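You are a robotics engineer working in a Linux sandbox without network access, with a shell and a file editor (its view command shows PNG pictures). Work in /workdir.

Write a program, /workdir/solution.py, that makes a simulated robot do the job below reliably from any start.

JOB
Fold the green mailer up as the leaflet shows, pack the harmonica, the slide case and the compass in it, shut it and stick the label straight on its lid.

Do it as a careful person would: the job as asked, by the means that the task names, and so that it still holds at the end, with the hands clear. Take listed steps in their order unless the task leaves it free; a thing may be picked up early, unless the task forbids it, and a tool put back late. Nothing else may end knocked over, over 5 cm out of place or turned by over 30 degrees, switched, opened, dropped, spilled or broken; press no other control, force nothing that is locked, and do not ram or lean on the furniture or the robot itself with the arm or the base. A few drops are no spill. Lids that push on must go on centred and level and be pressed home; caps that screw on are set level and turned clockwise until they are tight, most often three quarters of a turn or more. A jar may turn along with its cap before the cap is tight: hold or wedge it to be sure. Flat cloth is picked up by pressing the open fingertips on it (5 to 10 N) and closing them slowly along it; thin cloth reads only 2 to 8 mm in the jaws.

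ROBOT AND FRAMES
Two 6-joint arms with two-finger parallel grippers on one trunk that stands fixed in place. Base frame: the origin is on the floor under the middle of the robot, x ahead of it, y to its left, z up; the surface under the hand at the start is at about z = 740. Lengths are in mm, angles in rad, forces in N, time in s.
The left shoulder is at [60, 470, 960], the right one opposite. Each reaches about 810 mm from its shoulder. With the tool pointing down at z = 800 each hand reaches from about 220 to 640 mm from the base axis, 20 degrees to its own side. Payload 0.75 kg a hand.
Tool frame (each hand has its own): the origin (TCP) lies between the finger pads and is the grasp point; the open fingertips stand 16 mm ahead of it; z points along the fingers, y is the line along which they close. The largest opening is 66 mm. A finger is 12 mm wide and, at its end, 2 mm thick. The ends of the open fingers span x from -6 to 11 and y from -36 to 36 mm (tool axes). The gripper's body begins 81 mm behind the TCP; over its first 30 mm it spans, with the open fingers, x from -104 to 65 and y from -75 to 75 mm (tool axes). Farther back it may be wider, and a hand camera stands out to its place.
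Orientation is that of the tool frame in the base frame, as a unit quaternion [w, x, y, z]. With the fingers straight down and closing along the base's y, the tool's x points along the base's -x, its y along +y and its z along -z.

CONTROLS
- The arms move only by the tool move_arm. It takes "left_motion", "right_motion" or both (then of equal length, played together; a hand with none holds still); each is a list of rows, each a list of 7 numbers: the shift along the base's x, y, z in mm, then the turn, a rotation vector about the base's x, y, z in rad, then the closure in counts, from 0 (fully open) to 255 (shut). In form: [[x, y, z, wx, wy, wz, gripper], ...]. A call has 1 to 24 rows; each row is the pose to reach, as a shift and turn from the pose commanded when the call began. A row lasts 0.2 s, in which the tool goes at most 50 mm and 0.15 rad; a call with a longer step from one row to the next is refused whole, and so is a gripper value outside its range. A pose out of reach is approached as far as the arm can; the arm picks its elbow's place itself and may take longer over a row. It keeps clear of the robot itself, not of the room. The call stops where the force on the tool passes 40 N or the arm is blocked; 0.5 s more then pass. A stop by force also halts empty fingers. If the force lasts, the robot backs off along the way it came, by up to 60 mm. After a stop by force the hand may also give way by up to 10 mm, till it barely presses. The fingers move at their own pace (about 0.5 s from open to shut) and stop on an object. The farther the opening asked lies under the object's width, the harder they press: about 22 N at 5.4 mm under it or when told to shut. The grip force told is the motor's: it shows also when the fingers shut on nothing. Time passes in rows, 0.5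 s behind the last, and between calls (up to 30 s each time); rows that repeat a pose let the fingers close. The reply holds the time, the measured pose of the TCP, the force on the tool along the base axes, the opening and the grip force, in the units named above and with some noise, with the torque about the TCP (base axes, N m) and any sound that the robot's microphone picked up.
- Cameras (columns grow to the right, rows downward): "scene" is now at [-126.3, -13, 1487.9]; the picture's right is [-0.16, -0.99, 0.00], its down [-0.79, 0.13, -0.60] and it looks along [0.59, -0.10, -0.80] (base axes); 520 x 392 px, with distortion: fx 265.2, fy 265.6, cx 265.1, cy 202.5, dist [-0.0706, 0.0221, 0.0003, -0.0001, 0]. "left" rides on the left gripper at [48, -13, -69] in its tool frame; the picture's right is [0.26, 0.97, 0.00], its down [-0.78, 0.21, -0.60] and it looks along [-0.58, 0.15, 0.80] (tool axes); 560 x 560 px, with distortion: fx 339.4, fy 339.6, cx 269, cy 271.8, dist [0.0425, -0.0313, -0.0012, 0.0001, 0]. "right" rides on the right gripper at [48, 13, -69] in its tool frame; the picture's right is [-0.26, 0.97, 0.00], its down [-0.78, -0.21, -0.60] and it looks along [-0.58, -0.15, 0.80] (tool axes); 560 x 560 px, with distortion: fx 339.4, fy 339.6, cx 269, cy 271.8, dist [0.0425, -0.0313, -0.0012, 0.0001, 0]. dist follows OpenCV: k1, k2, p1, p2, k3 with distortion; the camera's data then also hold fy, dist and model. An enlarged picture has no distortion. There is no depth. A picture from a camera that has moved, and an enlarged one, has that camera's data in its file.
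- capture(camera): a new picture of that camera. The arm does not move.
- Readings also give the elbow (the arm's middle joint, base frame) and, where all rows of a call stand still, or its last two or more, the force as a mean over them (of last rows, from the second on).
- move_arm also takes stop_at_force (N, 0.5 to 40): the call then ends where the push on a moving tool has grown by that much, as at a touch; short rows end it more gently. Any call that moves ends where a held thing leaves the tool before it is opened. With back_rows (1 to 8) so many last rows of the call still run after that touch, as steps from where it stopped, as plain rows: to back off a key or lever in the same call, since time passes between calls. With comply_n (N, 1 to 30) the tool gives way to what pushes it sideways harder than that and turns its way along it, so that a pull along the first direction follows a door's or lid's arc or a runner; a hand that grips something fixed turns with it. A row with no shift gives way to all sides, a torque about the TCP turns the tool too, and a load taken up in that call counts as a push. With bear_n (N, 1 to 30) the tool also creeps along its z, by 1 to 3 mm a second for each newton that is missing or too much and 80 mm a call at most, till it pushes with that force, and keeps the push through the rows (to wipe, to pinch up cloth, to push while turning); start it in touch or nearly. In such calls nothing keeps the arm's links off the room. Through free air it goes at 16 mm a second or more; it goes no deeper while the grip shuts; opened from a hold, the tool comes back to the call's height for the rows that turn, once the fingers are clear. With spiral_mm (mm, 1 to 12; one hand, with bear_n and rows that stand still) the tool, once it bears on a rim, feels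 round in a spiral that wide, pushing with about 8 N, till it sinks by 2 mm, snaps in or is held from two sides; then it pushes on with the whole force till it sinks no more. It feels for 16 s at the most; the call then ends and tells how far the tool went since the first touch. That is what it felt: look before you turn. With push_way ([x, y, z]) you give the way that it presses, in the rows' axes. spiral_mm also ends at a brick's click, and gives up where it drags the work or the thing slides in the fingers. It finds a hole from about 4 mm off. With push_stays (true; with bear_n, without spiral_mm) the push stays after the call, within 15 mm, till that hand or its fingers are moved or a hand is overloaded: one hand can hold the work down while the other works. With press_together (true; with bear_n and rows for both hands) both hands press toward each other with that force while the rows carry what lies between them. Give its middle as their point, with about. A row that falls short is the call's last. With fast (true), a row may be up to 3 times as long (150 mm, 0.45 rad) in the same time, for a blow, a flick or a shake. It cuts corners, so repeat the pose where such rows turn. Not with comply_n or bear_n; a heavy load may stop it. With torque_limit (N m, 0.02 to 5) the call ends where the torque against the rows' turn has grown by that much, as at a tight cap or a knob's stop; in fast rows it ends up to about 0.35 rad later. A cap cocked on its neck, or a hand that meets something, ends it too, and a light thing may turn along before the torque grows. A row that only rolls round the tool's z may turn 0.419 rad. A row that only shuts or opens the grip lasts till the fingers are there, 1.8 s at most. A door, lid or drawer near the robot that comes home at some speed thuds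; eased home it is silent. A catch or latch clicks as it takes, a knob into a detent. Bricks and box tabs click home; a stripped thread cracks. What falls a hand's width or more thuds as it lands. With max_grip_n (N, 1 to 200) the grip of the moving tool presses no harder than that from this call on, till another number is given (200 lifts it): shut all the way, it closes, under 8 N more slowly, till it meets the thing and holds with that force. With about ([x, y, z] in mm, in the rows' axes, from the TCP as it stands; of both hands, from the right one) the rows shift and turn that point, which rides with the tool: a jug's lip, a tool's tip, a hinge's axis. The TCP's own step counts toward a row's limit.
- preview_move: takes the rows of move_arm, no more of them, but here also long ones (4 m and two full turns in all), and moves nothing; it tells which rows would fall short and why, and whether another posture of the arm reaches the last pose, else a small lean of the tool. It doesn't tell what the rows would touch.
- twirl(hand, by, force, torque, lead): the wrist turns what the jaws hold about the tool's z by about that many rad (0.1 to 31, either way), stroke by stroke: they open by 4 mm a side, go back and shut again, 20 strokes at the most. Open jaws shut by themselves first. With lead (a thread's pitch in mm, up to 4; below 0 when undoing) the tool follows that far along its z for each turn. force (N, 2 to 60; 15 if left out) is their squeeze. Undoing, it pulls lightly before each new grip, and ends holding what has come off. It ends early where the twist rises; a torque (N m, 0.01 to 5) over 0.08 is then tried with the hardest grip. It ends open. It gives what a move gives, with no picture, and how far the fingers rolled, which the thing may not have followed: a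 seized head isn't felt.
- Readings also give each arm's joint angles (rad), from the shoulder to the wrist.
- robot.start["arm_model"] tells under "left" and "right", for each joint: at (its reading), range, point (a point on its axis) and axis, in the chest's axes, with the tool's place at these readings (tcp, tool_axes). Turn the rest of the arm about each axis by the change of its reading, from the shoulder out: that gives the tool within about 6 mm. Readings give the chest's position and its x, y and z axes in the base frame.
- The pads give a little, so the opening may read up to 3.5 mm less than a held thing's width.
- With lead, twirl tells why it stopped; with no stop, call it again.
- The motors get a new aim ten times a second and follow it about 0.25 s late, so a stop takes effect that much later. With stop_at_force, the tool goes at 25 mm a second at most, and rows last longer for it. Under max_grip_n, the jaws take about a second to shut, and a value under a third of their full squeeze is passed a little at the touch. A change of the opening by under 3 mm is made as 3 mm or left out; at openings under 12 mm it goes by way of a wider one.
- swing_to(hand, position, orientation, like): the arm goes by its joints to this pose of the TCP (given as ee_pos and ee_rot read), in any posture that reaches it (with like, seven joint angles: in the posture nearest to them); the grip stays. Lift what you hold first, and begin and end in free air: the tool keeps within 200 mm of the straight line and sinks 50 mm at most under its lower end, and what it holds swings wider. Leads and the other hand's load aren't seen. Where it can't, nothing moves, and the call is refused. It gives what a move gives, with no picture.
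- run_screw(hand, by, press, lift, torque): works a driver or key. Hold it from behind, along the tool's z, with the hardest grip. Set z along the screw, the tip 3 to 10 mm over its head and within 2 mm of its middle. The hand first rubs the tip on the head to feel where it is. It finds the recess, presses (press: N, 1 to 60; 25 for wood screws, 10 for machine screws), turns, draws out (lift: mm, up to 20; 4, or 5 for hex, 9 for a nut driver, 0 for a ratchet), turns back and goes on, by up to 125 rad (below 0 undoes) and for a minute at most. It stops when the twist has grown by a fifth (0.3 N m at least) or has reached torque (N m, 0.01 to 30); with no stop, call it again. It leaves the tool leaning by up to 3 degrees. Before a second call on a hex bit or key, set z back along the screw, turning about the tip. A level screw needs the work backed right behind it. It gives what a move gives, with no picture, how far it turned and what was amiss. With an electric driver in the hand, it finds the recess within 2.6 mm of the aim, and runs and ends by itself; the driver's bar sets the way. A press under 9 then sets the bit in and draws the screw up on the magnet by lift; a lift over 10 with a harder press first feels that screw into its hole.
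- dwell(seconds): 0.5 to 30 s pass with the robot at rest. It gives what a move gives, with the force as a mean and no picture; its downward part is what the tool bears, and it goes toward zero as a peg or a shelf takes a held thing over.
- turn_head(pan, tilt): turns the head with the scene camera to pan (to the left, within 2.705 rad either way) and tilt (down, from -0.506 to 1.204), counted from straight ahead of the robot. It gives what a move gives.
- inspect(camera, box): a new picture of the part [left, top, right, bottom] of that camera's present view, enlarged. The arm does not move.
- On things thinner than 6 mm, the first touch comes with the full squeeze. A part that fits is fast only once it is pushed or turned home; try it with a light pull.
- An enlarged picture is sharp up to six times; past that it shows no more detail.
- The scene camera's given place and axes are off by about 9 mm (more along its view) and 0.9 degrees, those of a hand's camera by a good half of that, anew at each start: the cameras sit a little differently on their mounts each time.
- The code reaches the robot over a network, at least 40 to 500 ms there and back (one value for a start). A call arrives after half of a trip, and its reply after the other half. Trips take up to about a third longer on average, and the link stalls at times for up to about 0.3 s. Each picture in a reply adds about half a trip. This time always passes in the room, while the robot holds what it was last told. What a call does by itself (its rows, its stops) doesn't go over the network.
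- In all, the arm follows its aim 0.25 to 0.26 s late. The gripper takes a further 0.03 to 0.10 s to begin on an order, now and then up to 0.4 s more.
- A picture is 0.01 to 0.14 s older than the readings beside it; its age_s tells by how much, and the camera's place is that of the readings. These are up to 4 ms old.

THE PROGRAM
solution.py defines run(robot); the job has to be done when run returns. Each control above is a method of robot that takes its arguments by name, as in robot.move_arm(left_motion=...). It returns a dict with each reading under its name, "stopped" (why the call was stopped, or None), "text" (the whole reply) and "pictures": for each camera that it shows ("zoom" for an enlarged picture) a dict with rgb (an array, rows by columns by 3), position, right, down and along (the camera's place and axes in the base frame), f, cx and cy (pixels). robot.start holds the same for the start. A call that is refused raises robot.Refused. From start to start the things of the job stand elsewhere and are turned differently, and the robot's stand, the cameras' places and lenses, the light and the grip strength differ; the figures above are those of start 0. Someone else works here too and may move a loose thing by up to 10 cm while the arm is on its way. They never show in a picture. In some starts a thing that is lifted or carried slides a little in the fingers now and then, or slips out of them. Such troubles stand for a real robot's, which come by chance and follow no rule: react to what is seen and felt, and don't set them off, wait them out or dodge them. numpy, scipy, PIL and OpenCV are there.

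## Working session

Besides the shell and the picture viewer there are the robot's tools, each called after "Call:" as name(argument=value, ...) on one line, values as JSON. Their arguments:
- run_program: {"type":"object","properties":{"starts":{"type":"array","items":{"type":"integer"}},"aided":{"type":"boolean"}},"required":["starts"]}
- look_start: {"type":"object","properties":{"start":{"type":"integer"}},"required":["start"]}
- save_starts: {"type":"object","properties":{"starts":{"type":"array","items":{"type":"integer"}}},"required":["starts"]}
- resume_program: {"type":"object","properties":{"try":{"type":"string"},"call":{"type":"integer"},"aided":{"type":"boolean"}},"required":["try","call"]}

Start 0 reads:
time: 0.0
left_ee_pos: [289.8, -3.9, 949.6]
left_ee_rot: [-0.003, 0.0, 1.0, 0.007]
left_ft_force: [0.1, -0.2, 0.3]
left_moment: [-0.03, 0.01, -0.02]
left_width: 66.0
left_grasp_force: 0.0
left_joint angles: [1.119, 0.654, 0.0, 0.958, 0.002, 1.545, 1.117]
left_elbow: [160.1, 263.0, 1162.1]
right_ee_pos: [346.7, -313.7, 1021.6]
right_ee_rot: [-0.003, -0.001, 1.0, -0.003]
right_ft_force: [0.4, -0.3, -1.1]
right_moment: [0.04, -0.02, 0.02]
right_width: 66.0
right_grasp_force: 0.1
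right_joint angles: [0.501, -0.093, 0.0, 1.808, -0.002, 1.436, 0.497]
right_elbow: [87.9, -455.1, 1263.9]
chest position: [0.1, 0.0, 959.8]
chest axes: [[1.0, 0.0, 0.0], [0.0, 1.0, 0.0], [0.0, 0.0, 1.0]]
head pan, tilt: [-0.161, 0.927]
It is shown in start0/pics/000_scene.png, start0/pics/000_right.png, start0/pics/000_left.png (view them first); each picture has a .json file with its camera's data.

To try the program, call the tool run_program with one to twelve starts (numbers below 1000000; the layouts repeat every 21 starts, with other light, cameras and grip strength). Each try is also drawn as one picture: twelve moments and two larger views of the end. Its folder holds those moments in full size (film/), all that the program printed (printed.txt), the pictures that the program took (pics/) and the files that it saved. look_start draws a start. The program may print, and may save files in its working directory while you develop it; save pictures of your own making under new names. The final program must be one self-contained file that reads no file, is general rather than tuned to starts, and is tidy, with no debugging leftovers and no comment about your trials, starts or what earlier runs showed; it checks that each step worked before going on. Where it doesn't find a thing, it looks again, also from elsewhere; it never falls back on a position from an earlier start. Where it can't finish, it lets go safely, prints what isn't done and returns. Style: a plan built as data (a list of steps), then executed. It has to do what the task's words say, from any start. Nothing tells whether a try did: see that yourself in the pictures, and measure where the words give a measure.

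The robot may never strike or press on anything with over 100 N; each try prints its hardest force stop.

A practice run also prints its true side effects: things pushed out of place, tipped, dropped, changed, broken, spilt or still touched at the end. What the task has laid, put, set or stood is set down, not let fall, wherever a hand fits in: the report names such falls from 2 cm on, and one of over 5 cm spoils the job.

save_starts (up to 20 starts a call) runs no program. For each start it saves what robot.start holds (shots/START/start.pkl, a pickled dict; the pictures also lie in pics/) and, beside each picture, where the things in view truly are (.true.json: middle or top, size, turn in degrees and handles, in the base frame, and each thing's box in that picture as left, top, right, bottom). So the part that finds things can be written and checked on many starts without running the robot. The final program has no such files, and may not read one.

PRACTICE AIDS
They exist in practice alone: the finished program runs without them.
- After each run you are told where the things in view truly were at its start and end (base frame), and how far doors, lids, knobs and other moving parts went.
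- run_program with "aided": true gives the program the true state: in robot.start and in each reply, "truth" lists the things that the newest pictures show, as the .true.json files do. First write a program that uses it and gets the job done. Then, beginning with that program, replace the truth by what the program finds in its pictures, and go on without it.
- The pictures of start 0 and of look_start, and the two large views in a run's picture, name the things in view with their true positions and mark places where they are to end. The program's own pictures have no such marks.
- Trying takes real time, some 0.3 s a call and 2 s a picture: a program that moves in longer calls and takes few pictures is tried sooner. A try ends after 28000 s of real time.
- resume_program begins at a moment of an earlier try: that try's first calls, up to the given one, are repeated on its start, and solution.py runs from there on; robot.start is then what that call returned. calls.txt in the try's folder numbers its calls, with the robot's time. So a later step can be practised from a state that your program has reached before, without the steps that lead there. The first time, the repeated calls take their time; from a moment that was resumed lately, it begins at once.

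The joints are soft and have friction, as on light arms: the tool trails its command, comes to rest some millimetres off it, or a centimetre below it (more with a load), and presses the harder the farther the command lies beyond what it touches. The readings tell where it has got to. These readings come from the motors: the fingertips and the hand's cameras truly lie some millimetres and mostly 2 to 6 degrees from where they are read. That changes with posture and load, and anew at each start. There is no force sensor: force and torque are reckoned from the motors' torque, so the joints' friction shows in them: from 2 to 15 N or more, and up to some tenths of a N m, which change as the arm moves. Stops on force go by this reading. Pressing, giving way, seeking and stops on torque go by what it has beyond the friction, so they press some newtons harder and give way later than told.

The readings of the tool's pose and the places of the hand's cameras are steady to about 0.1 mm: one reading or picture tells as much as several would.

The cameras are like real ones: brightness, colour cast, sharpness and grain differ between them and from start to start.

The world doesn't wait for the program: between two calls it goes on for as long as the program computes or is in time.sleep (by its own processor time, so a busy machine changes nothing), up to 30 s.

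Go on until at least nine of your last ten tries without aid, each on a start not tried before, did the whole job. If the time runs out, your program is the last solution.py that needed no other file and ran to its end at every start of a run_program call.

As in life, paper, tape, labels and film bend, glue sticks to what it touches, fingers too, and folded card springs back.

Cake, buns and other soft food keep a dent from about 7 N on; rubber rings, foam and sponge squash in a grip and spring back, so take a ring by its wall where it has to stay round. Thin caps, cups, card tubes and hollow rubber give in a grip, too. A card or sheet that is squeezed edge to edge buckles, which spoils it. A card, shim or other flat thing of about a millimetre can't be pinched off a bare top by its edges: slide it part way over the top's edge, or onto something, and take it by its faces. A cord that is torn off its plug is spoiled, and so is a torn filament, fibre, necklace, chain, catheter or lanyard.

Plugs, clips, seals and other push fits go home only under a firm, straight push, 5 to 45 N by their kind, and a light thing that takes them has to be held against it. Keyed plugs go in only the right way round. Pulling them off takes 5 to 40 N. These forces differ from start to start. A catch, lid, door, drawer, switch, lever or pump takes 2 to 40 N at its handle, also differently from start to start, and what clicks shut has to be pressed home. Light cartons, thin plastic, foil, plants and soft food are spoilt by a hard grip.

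```bash
cd /workdir; ls -laR . | head -50; cat start0/pics/*.json; nproc; free -g; python3 -V
```

```text
.:
total 16
drwxr-xr-x  4 agent agent 4096 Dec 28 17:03 .
drwxr-xr-x 22 root  root  4096 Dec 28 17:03 ..
drwxr-xr-x  2 agent agent 4096 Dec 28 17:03 pics
drwxr-xr-x  3 agent agent 4096 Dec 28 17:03 start0

./pics:
total 8
drwxr-xr-x 2 agent agent 4096 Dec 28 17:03 .
drwxr-xr-x 4 agent agent 4096 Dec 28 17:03 ..

./start0:
total 12
drwxr-xr-x 3 agent agent 4096 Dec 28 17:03 .
drwxr-xr-x 4 agent agent 4096 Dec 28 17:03 ..
drwxr-xr-x 2 agent agent 4096 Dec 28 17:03 pics

./start0/pics:
total 1064
drwxr-xr-x 2 agent agent   4096 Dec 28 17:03 .
drwxr-xr-x 3 agent agent   4096 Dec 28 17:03 ..
-rw-r--r-- 1 agent agent    272 Jan  1  1970 000_left.json
-rw-r--r-- 1 agent agent 398147 Jan  1  1970 000_left.png
-rw-r--r-- 1 agent agent    277 Jan  1  1970 000_right.json
-rw-r--r-- 1 agent agent 373217 Jan  1  1970 000_right.png
-rw-r--r-- 1 agent agent    276 Jan  1  1970 000_scene.json
-rw-r--r-- 1 agent agent 289808 Jan  1  1970 000_scene.png
{"position": [241.9, -16.7, 1018.1], "right": [-0.2564, 0.9665, 0.0153], "down": [0.7805, 0.1977, 0.593], "along": [0.5702, 0.164, -0.805], "f": 339.4, "cx": 269.0, "cy": 271.8, "fy": 339.6, "dist": [0.0425, -0.0313, -0.0012, 0.0001, 0], "model": "radial", "age_s": 0.029}{"position": [299.0, -300.6, 1091.3], "right": [0.2538, 0.9673, -0.007], "down": [0.7811, -0.2007, 0.5912], "along": [0.5705, -0.1556, -0.8065], "f": 339.4, "cx": 269.0, "cy": 271.8, "fy": 339.6, "dist": [0.0425, -0.0313, -0.0012, 0.0001, 0], "model": "radial", "age_s": 0.046}{"position": [-126.3, -13.0, 1487.9], "right": [-0.1592, -0.9872, 0.0], "down": [-0.7891, 0.1272, -0.601], "along": [0.5933, -0.0957, -0.7993], "f": 265.2, "cx": 265.1, "cy": 202.5, "fy": 265.6, "dist":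 [-0.0706, 0.0221, 0.0003, -0.0001, 0], "model": "radial", "age_s": 0.018}2
               total        used        free      shared  buff/cache   available
Mem:               3           0           3           0           0           3
Swap:              0           0           0
Python 3.13.15
```

View /workdir/start0/pics/000_scene.png

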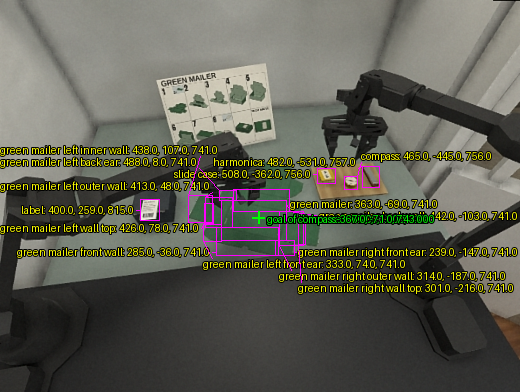

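View /workdir/start0/pics/000_right.png

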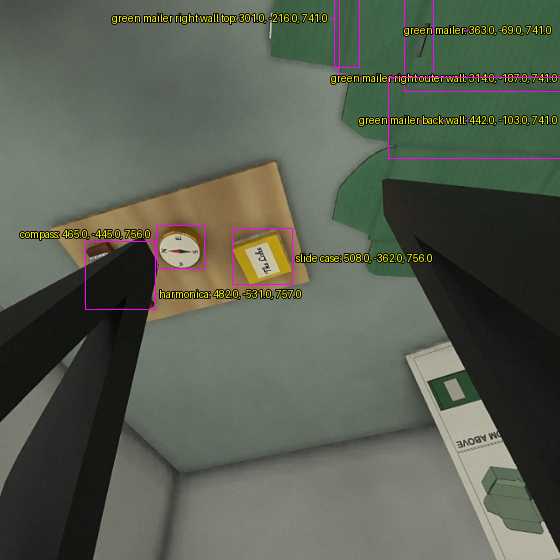

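View /workdir/start0/pics/000_left.png

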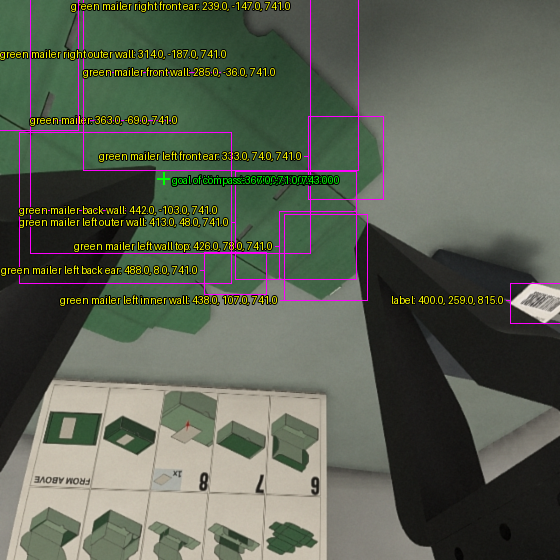

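Call:
save_starts(starts=[0,1,2,3,4,5,6,7,8,9,10,11,12,13,14,15,16,17,18,19])

```text
shots/0: start.pkl, pics/000_scene.true.json, pics/000_right.true.json, pics/000_left.true.json
shots/1: start.pkl, pics/000_scene.true.json, pics/000_right.true.json, pics/000_left.true.json
shots/2: start.pkl, pics/000_scene.true.json, pics/000_right.true.json, pics/000_left.true.json
shots/3: start.pkl, pics/000_scene.true.json, pics/000_right.true.json, pics/000_left.true.json
shots/4: start.pkl, pics/000_scene.true.json, pics/000_right.true.json, pics/000_left.true.json
shots/5: start.pkl, pics/000_scene.true.json, pics/000_right.true.json, pics/000_left.true.json
shots/6: start.pkl, pics/000_scene.true.json, pics/000_right.true.json, pics/000_left.true.json
shots/7: start.pkl, pics/000_scene.true.json, pics/000_right.true.json, pics/000_left.true.json
shots/8: start.pkl, pics/000_scene.true.json, pics/000_right.true.json, pics/000_left.true.json
shots/9: start.pkl, pics/000_scene.true.json, pics/000_right.true.json, pics/000_left.true.json
shots/10: start.pkl, pics/000_scene.true.json, pics/000_right.true.json, pics/000_left.true.json
shots/11: start.pkl, pics/000_scene.true.json, pics/000_right.true.json, pics/000_left.true.json
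shots/12: start.pkl, pics/000_scene.true.json, pics/000_right.true.json, pics/000_left.true.json
shots/13: start.pkl, pics/000_scene.true.json, pics/000_right.true.json, pics/000_left.true.json
shots/14: start.pkl, pics/000_scene.true.json, pics/000_right.true.json, pics/000_left.true.json
shots/15: start.pkl, pics/000_scene.true.json, pics/000_right.true.json, pics/000_left.true.json
shots/16: start.pkl, pics/000_scene.true.json, pics/000_right.true.json, pics/000_left.true.json
shots/17: start.pkl, pics/000_scene.true.json, pics/000_right.true.json, pics/000_left.true.json
shots/18: start.pkl, pics/000_scene.true.json, pics/000_right.true.json, pics/000_left.true.json
shots/19: start.pkl, pics/000_scene.true.json, pics/000_right.true.json, pics/000_left.true.json
```

```bash
cd /workdir; ls -R shots | head -40; cat shots/0/pics/*scene*.true.json | head -c 8000
```

```text
shots:
0
1
10
11
12
13
14
15
16
17
18
19
2
3
4
5
6
7
8
9

shots/0:
pics
start.pkl

shots/0/pics:
000_left.json
000_left.png
000_left.true.json
000_right.json
000_right.png
000_right.true.json
000_scene.json
000_scene.png
000_scene.true.json

shots/1:
pics
start.pkl
{"time_s": 0.0, "things": [{"name": "green mailer", "centre": [363.0, -69.0, 741.0], "size": [196.0, 113.0, 3.0], "yaw": -113.0, "tilt": 0, "foot_top_z": [740.0, 743.0], "box": [221, 200, 286, 240]}, {"name": "harmonica", "centre": [482.0, -531.0, 757.0], "size": [100.0, 27.0, 18.0], "yaw": -179.0, "tilt": 0, "foot_top_z": [748.0, 766.0], "box": [362, 166, 379, 187]}, {"name": "green mailer inside", "top": [367.0, -71.0, 743.0], "size": [152.0, 86.0], "yaw": -113.0}, {"name": "slide case", "centre": [508.0, -362.0, 756.0], "size": [54.0, 54.0, 17.0], "yaw": -178.0, "tilt": 0, "foot_top_z": [748.0, 765.0], "box": [317, 168, 335, 183]}, {"name":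 "compass", "centre": [465.0, -445.0, 756.0], "size": [50.0, 50.0, 16.0], "yaw": 158.0, "tilt": 0, "foot_top_z": [748.0, 764.0], "box": [344, 176, 357, 189]}, {"name": "label", "centre": [400.0, 259.0, 815.0], "size": [50.0, 76.0, 0.0], "yaw": -92.0, "tilt": 0, "foot_top_z": [815.0, 816.0], "box": [140, 199, 159, 220]}, {"name": "green mailer front wall", "centre": [285.0, -36.0, 741.0], "moves": "turns", "axis": [0.39, 0.92, 0.0], "pivot": [311.0, -47.0, 741.0], "now": 0.0, "shut_open": [90.0, 0.0], "box": [216, 227, 278, 255]}, {"name": "green mailer left front ear", "centre": [333.0, 74.0, 741.0], "handles": [[344.0, 90.0, 741.0]], "moves": "turns", "axis": [0.92, -0.39, 0.0], "pivot": [321.0, 52.0, 741.0], "now": -0.0, "shut_open": [90.0, 0.0], "box": [203, 224, 221, 241]}, {"name": "green mailer left outer wall", "centre": [413.0, 48.0, 741.0], "moves": "turns", "axis": [0.92, -0.39, 0.0], "pivot": [402.0, 21.0, 741.0], "now": -0.0, "shut_open": [90.0, 0.0], "box": [205, 197, 232, 227]}, {"name": "green mailer right front ear", "centre": [239.0, -147.0, 741.0], "handles": [[235.0, -166.0, 741.0]], "moves": "turns", "axis": [-0.92, 0.39, 0.0], "pivot": [247.0, -123.0, 741.0], "now": -0.0, "shut_open": [90.0, 0.0], "box": [275, 240, 294, 255]}, {"name": "green mailer left wall top", "centre": [426.0, 78.0, 741.0], "moves": "turns", "axis": [0.92, -0.39, 0.0], "pivot": [425.0, 75.0, 741.0], "now": 0.0, "shut_open": [90.0, 0.0], "box": [204, 203, 213, 223]}, {"name": "green mailer right outer wall", "centre": [314.0, -187.0, 741.0], "moves": "turns", "axis": [-0.92, 0.39, 0.0], "pivot": [325.0, -160.0, 741.0], "now": -0.0, "shut_open": [90.0, 0.0], "box": [279, 211, 303, 245]}, {"name": "green mailer back wall", "centre": [442.0, -103.0, 741.0], "moves": "turns", "axis":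 [-0.39, -0.92, 0.0], "pivot": [416.0, -91.0, 741.0], "now": -0.0, "shut_open": [90.0, 0.0], "box": [233, 189, 289, 211]}, {"name": "green mailer left inner wall", "centre": [438.0, 107.0, 741.0], "handles": [[446.0, 126.0, 741.0]], "moves": "turns", "axis": [0.92, -0.39, 0.0], "pivot": [427.0, 81.0, 741.0], "now": 0.0, "shut_open": [90.0, 0.0], "box": [188, 195, 212, 222]}, {"name": "green mailer left back ear", "centre": [488.0, 8.0, 741.0], "handles": [[492.0, 28.0, 741.0]], "moves": "turns", "axis": [0.92, -0.39, 0.0], "pivot": [480.0, -16.0, 741.0], "now": 0.0, "shut_open": [90.0, 0.0], "box": [219, 190, 236, 200]}, {"name": "green mailer right wall top", "centre": [301.0, -216.0, 741.0], "moves": "turns", "axis": [-0.92, 0.39, 0.0], "pivot": [302.0, -213.0, 741.0], "now": 0.0, "shut_open": [90.0, 0.0], "box": [298, 216, 305, 244]}]}
```

```bash
cd /workdir; python3 -c "
import pickle,json
s=pickle.load(open('shots/0/start.pkl','rb'))
for k,v in s.items():
    if k=='pictures':
        for c,p in v.items(): print(c,{a:(b if a!='rgb' else b.shape) for a,b in p.items()})
    else: print(k,':',v)
for cam in ['left','right']:
    for t in json.load(open(f'shots/0/pics/000_{cam}.true.json'))['things']: print(cam,t)
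"
python3 -c "
import cv2,numpy as np
ims=[cv2.imread(f'/workdir/shots/{i}/pics/000_scene.png') for i in range(20)]
for j in range(2):
  sub=[im[40:330,60:480] for im in ims[j*10:j*10+10]]+[np.zeros((290,420,3),np.uint8)]*2
  cv2.imwrite(f'/workdir/pics/sheet{j}.png',np.vstack([np.hstack(sub[r*4:r*4+4]) for r in range(3)]))
"; pip list 2>/dev/null
```

```text
stopped : None
text : time: 0.0
left_ee_pos: [289.8, -3.9, 949.6]
left_ee_rot: [-0.003, 0.0, 1.0, 0.007]
left_ft_force: [0.1, -0.2, 0.3]
left_moment: [-0.03, 0.01, -0.02]
left_width: 66.0
left_grasp_force: 0.0
left_joint angles: [1.119, 0.654, 0.0, 0.958, 0.002, 1.545, 1.117]
left_elbow: [160.1, 263.0, 1162.1]
right_ee_pos: [346.7, -313.7, 1021.6]
right_ee_rot: [-0.003, -0.001, 1.0, -0.003]
right_ft_force: [0.4, -0.3, -1.1]
right_moment: [0.04, -0.02, 0.02]
right_width: 66.0
right_grasp_force: 0.1
right_joint angles: [0.501, -0.093, 0.0, 1.808, -0.002, 1.436, 0.497]
right_elbow: [87.9, -455.1, 1263.9]
chest position: [0.1, 0.0, 959.8]
chest axes: [[1.0, 0.0, 0.0], [0.0, 1.0, 0.0], [0.0, 0.0, 1.0]]
head pan, tilt: [-0.161, 0.927]
time : 0.0
left_ee_pos : [289.8, -3.9, 949.6]
left_ee_rot : [-0.003, 0.0, 1.0, 0.007]
left_ft_force : [0.1, -0.2, 0.3]
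left_moment : [-0.03, 0.01, -0.02]
left_width : 66.0
left_grasp_force : 0.0
left_joint angles : [1.119, 0.654, 0.0, 0.958, 0.002, 1.545, 1.117]
left_elbow : [160.1, 263.0, 1162.1]
right_ee_pos : [346.7, -313.7, 1021.6]
right_ee_rot : [-0.003, -0.001, 1.0, -0.003]
right_ft_force : [0.4, -0.3, -1.1]
right_moment : [0.04, -0.02, 0.02]
right_width : 66.0
right_grasp_force : 0.1
right_joint angles : [0.501, -0.093, 0.0, 1.808, -0.002, 1.436, 0.497]
right_elbow : [87.9, -455.1, 1263.9]
chest position : [0.1, 0.0, 959.8]
chest axes : [[1.0, 0.0, 0.0], [0.0, 1.0, 0.0], [0.0, 0.0, 1.0]]
head pan, tilt : [-0.161, 0.927]
scene {'position': array([-126.3,  -13. , 1487.9]), 'right': array([-0.1592, -0.9872,  0.    ]), 'down': array([-0.7891,  0.1272, -0.601 ]), 'along': array([ 0.5933, -0.0957, -0.7993]), 'f': 265.2, 'cx': 265.1, 'cy': 202.5, 'fy': 265.6, 'dist': array([-0.0706,  0.0221,  0.0003, -0.0001,  0.    ]), 'model': 'radial', 'age_s': 0.018, 'rgb': (392, 520, 3)}
right {'position': array([ 299. , -300.6, 1091.3]), 'right': array([ 0.2538,  0.9673, -0.007 ]), 'down': array([ 0.7811, -0.2007,  0.5912]), 'along': array([ 0.5705, -0.1556, -0.8065]), 'f': 339.4, 'cx': 269.0, 'cy': 271.8, 'fy': 339.6, 'dist': array([ 0.0425, -0.0313, -0.0012,  0.0001,  0.    ]), 'model': 'radial', 'age_s': 0.046, 'rgb': (560, 560, 3)}
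left {'position': array([ 241.9,  -16.7, 1018.1]), 'right': array([-0.2564,  0.9665,  0.0153]), 'down': array([0.7805, 0.1977, 0.593 ]), 'along': array([ 0.5702,  0.164 , -0.805 ]), 'f': 339.4, 'cx': 269.0, 'cy': 271.8, 'fy': 339.6, 'dist': array([ 0.0425, -0.0313, -0.0012,  0.0001,  0.    ]), 'model': 'radial', 'age_s': 0.029, 'rgb': (560, 560, 3)}
arm_model : {'left': {'at': [1.11911, 0.65502, 0.0, 0.95766, 0.0014, 1.54427, 1.11788], 'range': [[-3.05433, 3.05433], [-1.81514, 1.22173], [0.0, 0.0], [0.03491, 3.10669], [-3.05433, 3.05433], [-1.8326, 2.19911], [-3.05433, 3.05433]], 'point': [[60.0, 470.0, -48.0], [60.0, 470.0, 0.0], [60.0, 470.0, 0.0], [160.4, 263.1, 201.6], [247.6, 83.3, 193.3], [291.2, -6.6, 189.1], [290.4, -5.2, 84.3]], 'axis': [[0.0, 0.0, -1.0], [0.8997, 0.4364, 0.0], [0.0, 0.0, 0.0], [0.8997, 0.4364, 0.0], [-0.4361, 0.8989, 0.0419], [0.8997, 0.4365, -0.0015], [0.008, -0.0132, 0.9999]], 'slides': [False, False, False, False, False, False, False], 'tcp': [289.7, -4.0, -10.6], 'tool_axes': [[-1.0, 0.0004, 0.0072], [0.0005, 0.9999, 0.0132], [-0.0072, 0.0132, -0.9999]]}, 'right': {'at': [0.50039, -0.09303, 0.0, 1.80746, -0.0014, 1.43693, 0.49812], 'range': [[-3.05433, 3.05433], [-1.81514, 1.22173], [0.0, 0.0], [0.03491, 3.10669], [-3.05433, 3.05433], [-1.8326, 2.19911], [-3.05433, 3.05433]], 'point': [[60.0, -470.0, -48.1], [60.0, -470.0, 0.0], [60.0, -470.0, 0.0], [87.6, -454.9, 304.2], [261.2, -360.0, 275.6], [348.1, -312.5, 261.3], [347.2, -313.1, 156.6]], 'axis': [[0.0, 0.0, 1.0], [-0.4798, 0.8774, 0.0], [0.0, 0.0, 0.0], [-0.4798, 0.8774, 0.0], [0.8684, 0.4748, -0.1431], [-0.4799, 0.8773, -0.0013], [-0.008, -0.0059, -1.0]], 'slides': [False, False, False, False, False, False, False], 'tcp': [346.6, -313.7, 61.6], 'tool_axes': [[-1.0, -0.0016, 0.0072],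 [-0.0016, 1.0, -0.0059], [-0.0072, -0.0059, -1.0]]}}
left {'name': 'green mailer', 'centre': [363.0, -69.0, 741.0], 'size': [196.0, 113.0, 3.0], 'yaw': -113.0, 'tilt': 0, 'foot_top_z': [740.0, 743.0], 'box': [30, -17, 310, 253]}
left {'name': 'harmonica', 'centre': [482.0, -531.0, 757.0], 'size': [100.0, 27.0, 18.0], 'yaw': -179.0, 'tilt': 0, 'foot_top_z': [748.0, 766.0]}
left {'name': 'green mailer inside', 'top': [367.0, -71.0, 743.0], 'size': [152.0, 86.0], 'yaw': -113.0}
left {'name': 'slide case', 'centre': [508.0, -362.0, 756.0], 'size': [54.0, 54.0, 17.0], 'yaw': -178.0, 'tilt': 0, 'foot_top_z': [748.0, 765.0]}
left {'name': 'compass', 'centre': [465.0, -445.0, 756.0], 'size': [50.0, 50.0, 16.0], 'yaw': 158.0, 'tilt': 0, 'foot_top_z': [748.0, 764.0]}
left {'name': 'label', 'centre': [400.0, 259.0, 815.0], 'size': [50.0, 76.0, 0.0], 'yaw': -92.0, 'tilt': 0, 'foot_top_z': [815.0, 816.0], 'box': [510, 283, 568, 323]}
left {'name': 'green mailer front wall', 'centre': [285.0, -36.0, 741.0], 'moves': 'turns', 'axis': [0.39, 0.92, 0.0], 'pivot': [311.0, -47.0, 741.0], 'now': 0.0, 'shut_open': [90.0, 0.0], 'box': [83, -28, 358, 170]}
left {'name': 'green mailer left front ear', 'centre': [333.0, 74.0, 741.0], 'handles': [[344.0, 90.0, 741.0]], 'moves': 'turns', 'axis': [0.92, -0.39, 0.0], 'pivot': [321.0, 52.0, 741.0], 'now': -0.0, 'shut_open': [90.0, 0.0], 'box': [308, 116, 383, 199]}
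left {'name': 'green mailer left outer wall', 'centre': [413.0, 48.0, 741.0], 'moves': 'turns', 'axis': [0.92, -0.39, 0.0], 'pivot': [402.0, 21.0, 741.0], 'now': -0.0, 'shut_open': [90.0, 0.0], 'box': [235, 171, 356, 279]}
left {'name': 'green mailer right front ear', 'centre': [239.0, -147.0, 741.0], 'handles': [[235.0, -166.0, 741.0]], 'moves': 'turns', 'axis': [-0.92, 0.39, 0.0], 'pivot': [247.0, -123.0, 741.0], 'now': -0.0, 'shut_open': [90.0, 0.0], 'box': [71, -27, 88, -16]}
left {'name': 'green mailer left wall top', 'centre': [426.0, 78.0, 741.0], 'moves': 'turns', 'axis': [0.92, -0.39, 0.0], 'pivot': [425.0, 75.0, 741.0], 'now': 0.0, 'shut_open': [90.0, 0.0], 'box': [279, 211, 356, 279]}
left {'name': 'green mailer right outer wall', 'centre': [314.0, -187.0, 741.0], 'moves': 'turns', 'axis': [-0.92, 0.39, 0.0], 'pivot': [325.0, -160.0, 741.0], 'now': -0.0, 'shut_open': [90.0, 0.0], 'box': [-30, -27, 78, 130]}
left {'name': 'green mailer back wall', 'centre': [442.0, -103.0, 741.0], 'moves': 'turns', 'axis': [-0.39, -0.92, 0.0], 'pivot': [416.0, -91.0, 741.0], 'now': -0.0, 'shut_open': [90.0, 0.0], 'box': [19, 132, 231, 283]}
left {'name': 'green mailer left inner wall', 'centre': [438.0, 107.0, 741.0], 'handles': [[446.0, 126.0, 741.0]], 'moves': 'turns', 'axis': [0.92, -0.39, 0.0], 'pivot': [427.0, 81.0, 741.0], 'now': 0.0, 'shut_open': [90.0, 0.0], 'box': [284, 214, 367, 300]}
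left {'name': 'green mailer left back ear', 'centre': [488.0, 8.0, 741.0], 'handles': [[492.0, 28.0, 741.0]], 'moves': 'turns', 'axis': [0.92, -0.39, 0.0], 'pivot': [480.0, -16.0, 741.0], 'now': 0.0, 'shut_open': [90.0, 0.0], 'box': [204, 252, 266, 294]}
left {'name': 'green mailer right wall top', 'centre': [301.0, -216.0, 741.0], 'moves': 'turns', 'axis': [-0.92, 0.39, 0.0], 'pivot': [302.0, -213.0, 741.0], 'now': 0.0, 'shut_open': [90.0, 0.0]}
right {'name': 'green mailer', 'centre': [363.0, -69.0, 741.0], 'size': [196.0, 113.0, 3.0], 'yaw': -113.0, 'tilt': 0, 'foot_top_z': [740.0, 743.0], 'box': [404, -28, 567, 91]}
right {'name': 'harmonica', 'centre': [482.0, -531.0, 757.0], 'size': [100.0, 27.0, 18.0], 'yaw': -179.0, 'tilt': 0, 'foot_top_z': [748.0, 766.0], 'box': [85, 241, 155, 309]}
right {'name': 'green mailer inside', 'top': [367.0, -71.0, 743.0], 'size': [152.0, 86.0], 'yaw': -113.0}
right {'name': 'slide case', 'centre': [508.0, -362.0, 756.0], 'size': [54.0, 54.0, 17.0], 'yaw': -178.0, 'tilt': 0, 'foot_top_z': [748.0, 765.0], 'box': [232, 228, 292, 284]}
right {'name': 'compass', 'centre': [465.0, -445.0, 756.0], 'size': [50.0, 50.0, 16.0], 'yaw': 158.0, 'tilt': 0, 'foot_top_z': [748.0, 764.0], 'box': [157, 225, 204, 268]}
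right {'name': 'label', 'centre': [400.0, 259.0, 815.0], 'size': [50.0, 76.0, 0.0], 'yaw': -92.0, 'tilt': 0, 'foot_top_z': [815.0, 816.0]}
right {'name': 'green mailer front wall', 'centre': [285.0, -36.0, 741.0], 'moves': 'turns', 'axis': [0.39, 0.92, 0.0], 'pivot': [311.0, -47.0, 741.0], 'now': 0.0, 'shut_open': [90.0, 0.0]}
right {'name': 'green mailer left front ear', 'centre': [333.0, 74.0, 741.0], 'handles': [[344.0, 90.0, 741.0]], 'moves': 'turns', 'axis': [0.92, -0.39, 0.0], 'pivot': [321.0, 52.0, 741.0], 'now': -0.0, 'shut_open': [90.0, 0.0]}
right {'name': 'green mailer left outer wall', 'centre': [413.0, 48.0, 741.0], 'moves': 'turns', 'axis': [0.92, -0.39, 0.0], 'pivot': [402.0, 21.0, 741.0], 'now': -0.0, 'shut_open': [90.0, 0.0]}
right {'name': 'green mailer right front ear', 'centre': [239.0, -147.0, 741.0], 'handles': [[235.0, -166.0, 741.0]], 'moves': 'turns', 'axis': [-0.92, 0.39, 0.0], 'pivot': [247.0, -123.0, 741.0], 'now': -0.0, 'shut_open': [90.0, 0.0]}
right {'name': 'green mailer left wall top', 'centre': [426.0, 78.0, 741.0], 'moves': 'turns', 'axis': [0.92, -0.39, 0.0], 'pivot': [425.0, 75.0, 741.0], 'now': 0.0, 'shut_open': [90.0, 0.0]}
right {'name': 'green mailer right outer wall', 'centre': [314.0, -187.0, 741.0], 'moves': 'turns', 'axis': [-0.92, 0.39, 0.0], 'pivot': [325.0, -160.0, 741.0], 'now': -0.0, 'shut_open': [90.0, 0.0], 'box': [339, -28, 433, 78]}
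right {'name': 'green mailer back wall', 'centre': [442.0, -103.0, 741.0], 'moves': 'turns', 'axis': [-0.39, -0.92, 0.0], 'pivot': [416.0, -91.0, 741.0], 'now': -0.0, 'shut_open': [90.0, 0.0], 'box': [388, 77, 568, 158]}
right {'name': 'green mailer left inner wall', 'centre': [438.0, 107.0, 741.0], 'handles': [[446.0, 126.0, 741.0]], 'moves': 'turns', 'axis': [0.92, -0.39, 0.0], 'pivot': [427.0, 81.0, 741.0], 'now': 0.0, 'shut_open': [90.0, 0.0]}
right {'name': 'green mailer left back ear', 'centre': [488.0, 8.0, 741.0], 'handles': [[492.0, 28.0, 741.0]], 'moves': 'turns', 'axis': [0.92, -0.39, 0.0], 'pivot': [480.0, -16.0, 741.0], 'now': 0.0, 'shut_open': [90.0, 0.0]}
right {'name': 'green mailer right wall top', 'centre': [301.0, -216.0, 741.0], 'moves': 'turns', 'axis': [-0.92, 0.39, 0.0], 'pivot': [302.0, -213.0, 741.0], 'now': 0.0, 'shut_open': [90.0, 0.0], 'box': [334, -28, 359, 67]}
```

View /workdir/pics/sheet0.png

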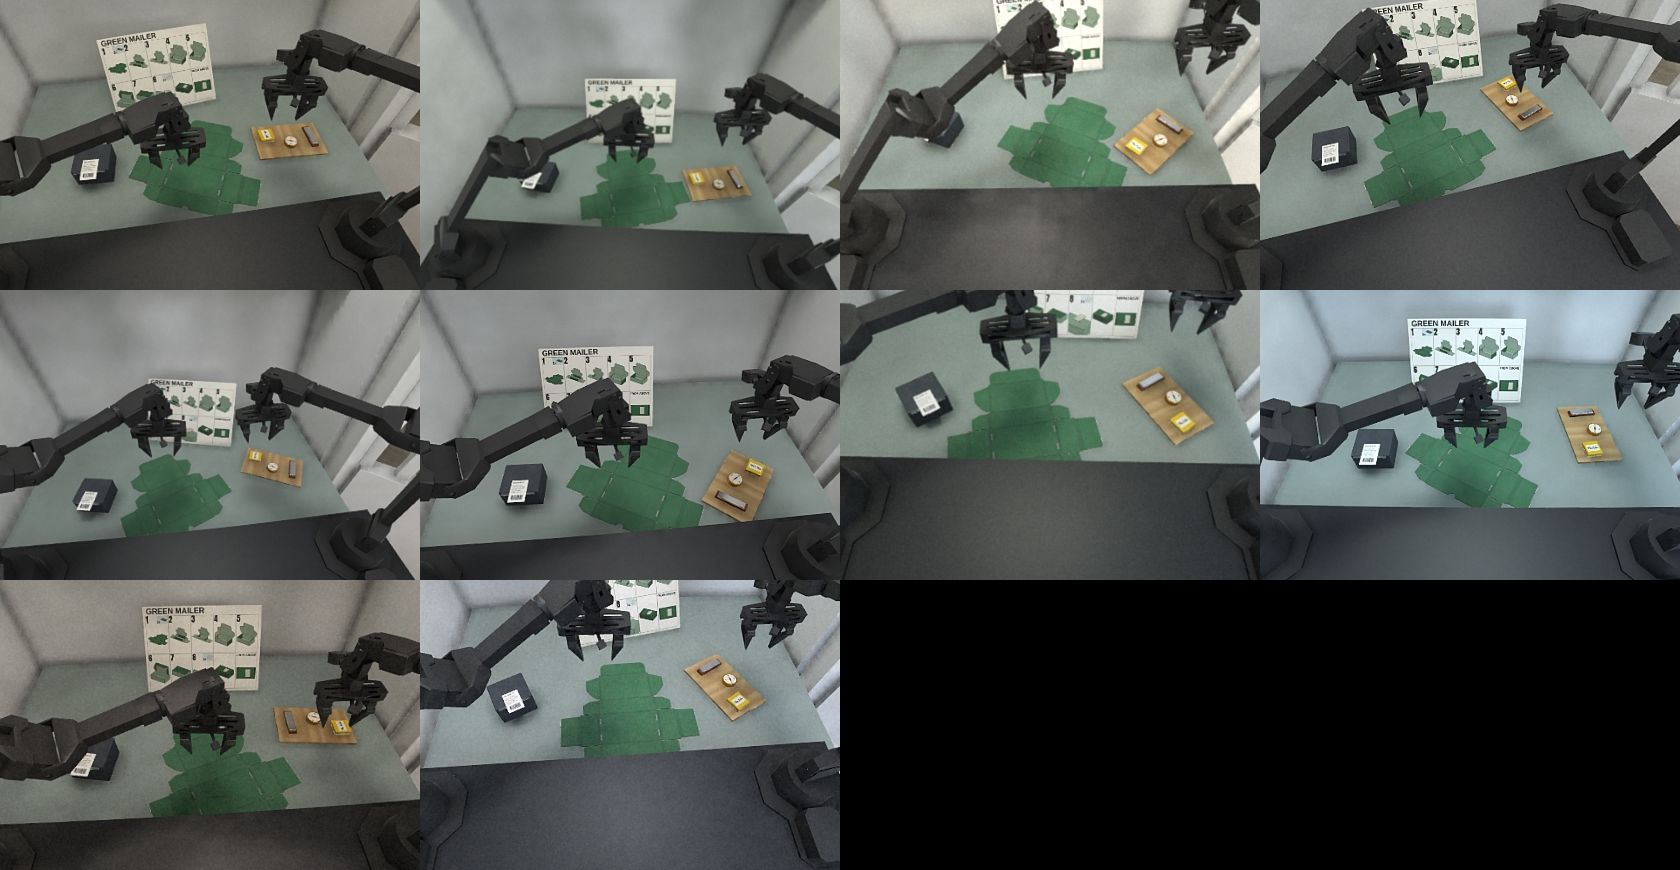

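View /workdir/pics/sheet1.png

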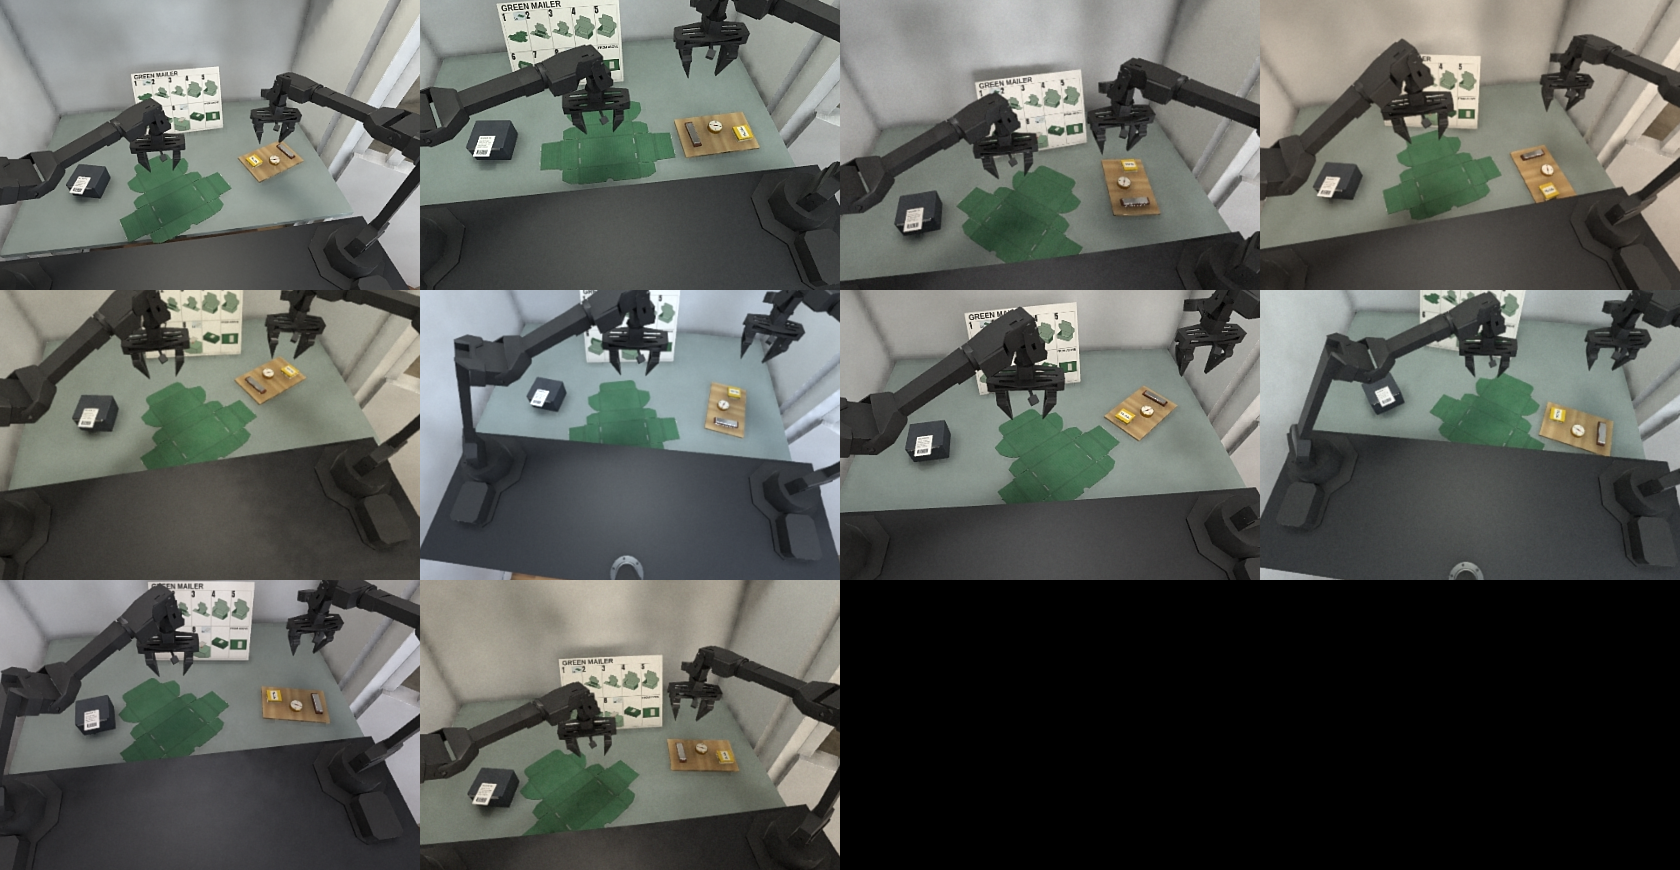

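```bash
cd /workdir; python3 -c "
import json,pickle,numpy as np
for i in range(20):
    T={}
    for cam in ['scene','left','right']:
        for t in json.load(open(f'shots/{i}/pics/000_{cam}.true.json'))['things']: T[t['name']]=t
    s=pickle.load(open(f'shots/{i}/start.pkl','rb'))
    f=lambda n:(n[:4],[int(x) for x in T[n]['centre']],[int(x) for x in T[n]['size']],int(T[n]['yaw'])) if n in T else None
    print(i,*[f(n) for n in ['green mailer','harmonica','slide case','compass','label']],len(T), s['pictures']['scene']['position'],s['pictures']['scene']['f'],s['pictures']['left']['f'])
"
cat > solution.py <<'EOF'
import numpy as np
def run(robot):
    s=robot.start
    print(s.keys())
    r=robot.swing_to(hand='left',position=[300,380,1000],orientation=[0,0,1,0])
    print(r['text'])
    r=robot.swing_to(hand='right',position=[300,-420,1000],orientation=[0,0,1,0])
    r=robot.capture(camera='scene')
    print(r['text'])
    print(r['truth'])
    for box in ([150,55,280,155],[150,55,220,125],[210,55,280,125],[155,95,225,165],[215,85,285,155],[180,140,330,270],[120,175,190,235],[305,150,395,205]):
        r=robot.inspect(camera='scene',box=box)
        print(r['text'], {k:(v if k!='rgb' else v.shape) for k,v in r['pictures']['zoom'].items()})
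EOF
```

```text
0 ('gree', [363, -69, 741], [196, 113, 3], -113) ('harm', [482, -531, 757], [100, 27, 18], -179) ('slid', [508, -362, 756], [54, 54, 17], -178) ('comp', [465, -445, 756], [50, 50, 16], 158) ('labe', [400, 259, 815], [50, 76, 0], -92) 16 [-126.3  -13.  1487.9] 265.2 339.4
1 ('gree', [341, -29, 741], [196, 113, 3], -77) ('harm', [454, -462, 757], [100, 27, 18], -168) ('slid', [447, -291, 756], [54, 54, 17], -167) ('comp', [421, -381, 756], [50, 50, 16], 169) ('labe', [363, 381, 815], [50, 76, 0], -98) 16 [-120.3    5.1 1494.6] 215.8 339.4
2 ('gree', [337, -54, 741], [196, 113, 3], -115) ('harm', [458, -453, 757], [100, 27, 18], -136) ('slid', [362, -311, 756], [54, 54, 17], -135) ('comp', [387, -401, 756], [50, 50, 16], -159) None 16 [-1.3310e+02 -5.0000e-01  1.4794e+03] 261.4 339.4
3 ('gree', [341, -36, 741], [196, 113, 3], -76) ('harm', [459, -432, 757], [100, 27, 18], 110) ('slid', [628, -401, 756], [54, 54, 17], 111) ('comp', [535, -388, 756], [50, 50, 16], 87) ('labe', [419, 265, 815], [50, 76, 0], -90) 16 [-134.2  -21.1 1481.3] 265.5 339.4
4 ('gree', [333, 53, 741], [196, 113, 3], -67) ('harm', [443, -455, 757], [100, 27, 18], 157) ('slid', [535, -311, 756], [54, 54, 17], 158) ('comp', [462, -370, 756], [50, 50, 16], 134) ('labe', [338, 381, 815], [50, 76, 0], -100) 16 [-117.3  -10.3 1499.8] 217.6 339.4
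5 ('gree', [340, -68, 741], [196, 113, 3], -117) ('harm', [285, -373, 757], [100, 27, 18], 53) ('slid', [402, -498, 756], [54, 54, 17], 54) ('comp', [363, -412, 756], [50, 50, 16], 30) ('labe', [343, 278, 815], [50, 76, 0], -92) 16 [-120.9   -8.  1494.1] 274.2 339.4
6 ('gree', [281, 69, 741], [196, 113, 3], -80) ('harm', [502, -326, 757], [100, 27, 18], -57) ('slid', [346, -395, 756], [54, 54, 17], -56) ('comp', [439, -386, 756], [50, 50, 16], -80) ('labe', [358, 344, 815], [50, 76, 0], -56) 16 [-1.356e+02  1.300e+00  1.477e+03] 287.9 339.4
7 ('gree', [357, -20, 741], [196, 113, 3], -119) ('harm', [600, -446, 757], [100, 27, 18], -82) ('slid', [429, -440, 756], [54, 54, 17], -81) ('comp', [517, -473, 756], [50, 50, 16], -105) ('labe', [359, 285, 815], [50, 76, 0], -89) 16 [-1.2640e+02 -3.0000e-01  1.4865e+03] 271.2 339.4
8 ('gree', [281, -88, 741], [196, 113, 3], -72) ('harm', [530, -332, 757], [100, 27, 18], -2) ('slid', [495, -499, 756], [54, 54, 17], -1) ('comp', [542, -418, 756], [50, 50, 16], -25) ('labe', [357, 317, 815], [50, 76, 0], -99) 16 [-123.2   -5.6 1490.7] 287.7 339.4
9 ('gree', [320, -61, 741], [196, 113, 3], -89) ('harm', [543, -371, 757], [100, 27, 18], -60) ('slid', [383, -432, 756], [54, 54, 17], -59) ('comp', [477, -428, 756], [50, 50, 16], -83) ('labe', [396, 296, 815], [50, 76, 0], -65) 16 [-135.8   -6.1 1477. ] 272.6 339.4
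10 ('gree', [373, 12, 741], [196, 113, 3], -66) ('harm', [580, -503, 757], [100, 27, 18], -156) ('slid', [539, -336, 756], [54, 54, 17], -155) ('comp', [531, -430, 756], [50, 50, 16], -179) ('labe', [452, 373, 815], [50, 76, 0], -104) 16 [-120.   -11.4 1495.9] 232.0 339.4
11 ('gree', [356, -4, 741], [196, 113, 3], -90) ('harm', [379, -297, 757], [100, 27, 18], 5) ('slid', [365, -468, 756], [54, 54, 17], 6) ('comp', [402, -382, 756], [50, 50, 16], -18) ('labe', [367, 372, 815], [50, 76, 0], -97) 16 [-133.    -8.8 1479.8] 266.1 339.4
12 ('gree', [340, 34, 741], [196, 113, 3], -130) ('harm', [370, -379, 757], [100, 27, 18], 87) ('slid', [537, -418, 756], [54, 54, 17], 88) ('comp', [457, -368, 756], [50, 50, 16], 64) ('labe', [355, 336, 815], [50, 76, 0], -85) 16 [-118.4  -11.4 1498.4] 260.9 339.4
13 ('gree', [364, -22, 741], [196, 113, 3], -79) ('harm', [419, -392, 757], [100, 27, 18], -82) ('slid', [248, -388, 756], [54, 54, 17], -81) ('comp', [336, -420, 756], [50, 50, 16], -105) ('labe', [370, 364, 815], [50, 76, 0], -105) 16 [-125.   -15.  1489.9] 234.3 339.4
14 ('gree', [325, -72, 741], [196, 113, 3], -64) ('harm', [521, -322, 757], [100, 27, 18], 28) ('slid', [575, -485, 756], [54, 54, 17], 29) ('comp', [575, -391, 756], [50, 50, 16], 5) ('labe', [415, 301, 815], [50, 76, 0], -103) 16 [-136.   -11.  1477.4] 239.3 339.4
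15 ('gree', [278, 59, 741], [196, 113, 3], -77) ('harm', [364, -354, 757], [100, 27, 18], 82) ('slid', [527, -406, 756], [54, 54, 17], 83) ('comp', [452, -351, 756], [50, 50, 16], 59) ('labe', [365, 407, 815], [50, 76, 0], -98) 16 [-141.9    5.9 1471.8] 212.3 339.4
16 ('gree', [346, -84, 741], [196, 113, 3], -55) ('harm', [626, -477, 757], [100, 27, 18], -138) ('slid', [534, -333, 756], [54, 54, 17], -137) ('comp', [557, -424, 756], [50, 50, 16], -161) ('labe', [403, 354, 815], [50, 76, 0], -85) 16 [-126.6   -4.1 1486.3] 267.0 339.4
17 ('gree', [295, -22, 741], [196, 113, 3], -115) ('harm', [305, -449, 757], [100, 27, 18], 168) ('slid', [368, -289, 756], [54, 54, 17], 169) ('comp', [307, -361, 756], [50, 50, 16], 145) ('labe', [348, 353, 815], [50, 76, 0], -55) 16 [-143.9    5.8 1470.3] 229.3 339.4
18 ('gree', [341, 34, 741], [196, 113, 3], -56) ('harm', [383, -520, 757], [100, 27, 18], 172) ('slid', [436, -357, 756], [54, 54, 17], 173) ('comp', [380, -432, 756], [50, 50, 16], 149) ('labe', [363, 324, 815], [50, 76, 0], -82) 16 [-135.7   -8.  1477.2] 234.3 339.4
19 ('gree', [315, 78, 741], [196, 113, 3], -51) ('harm', [491, -302, 757], [100, 27, 18], -5) ('slid', [448, -468, 756], [54, 54, 17], -4) ('comp', [500, -389, 756], [50, 50, 16], -28) ('labe', [339, 392, 815], [50, 76, 0], -100) 16 [-119.5   -9.4 1496.4] 253.2 339.4
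```

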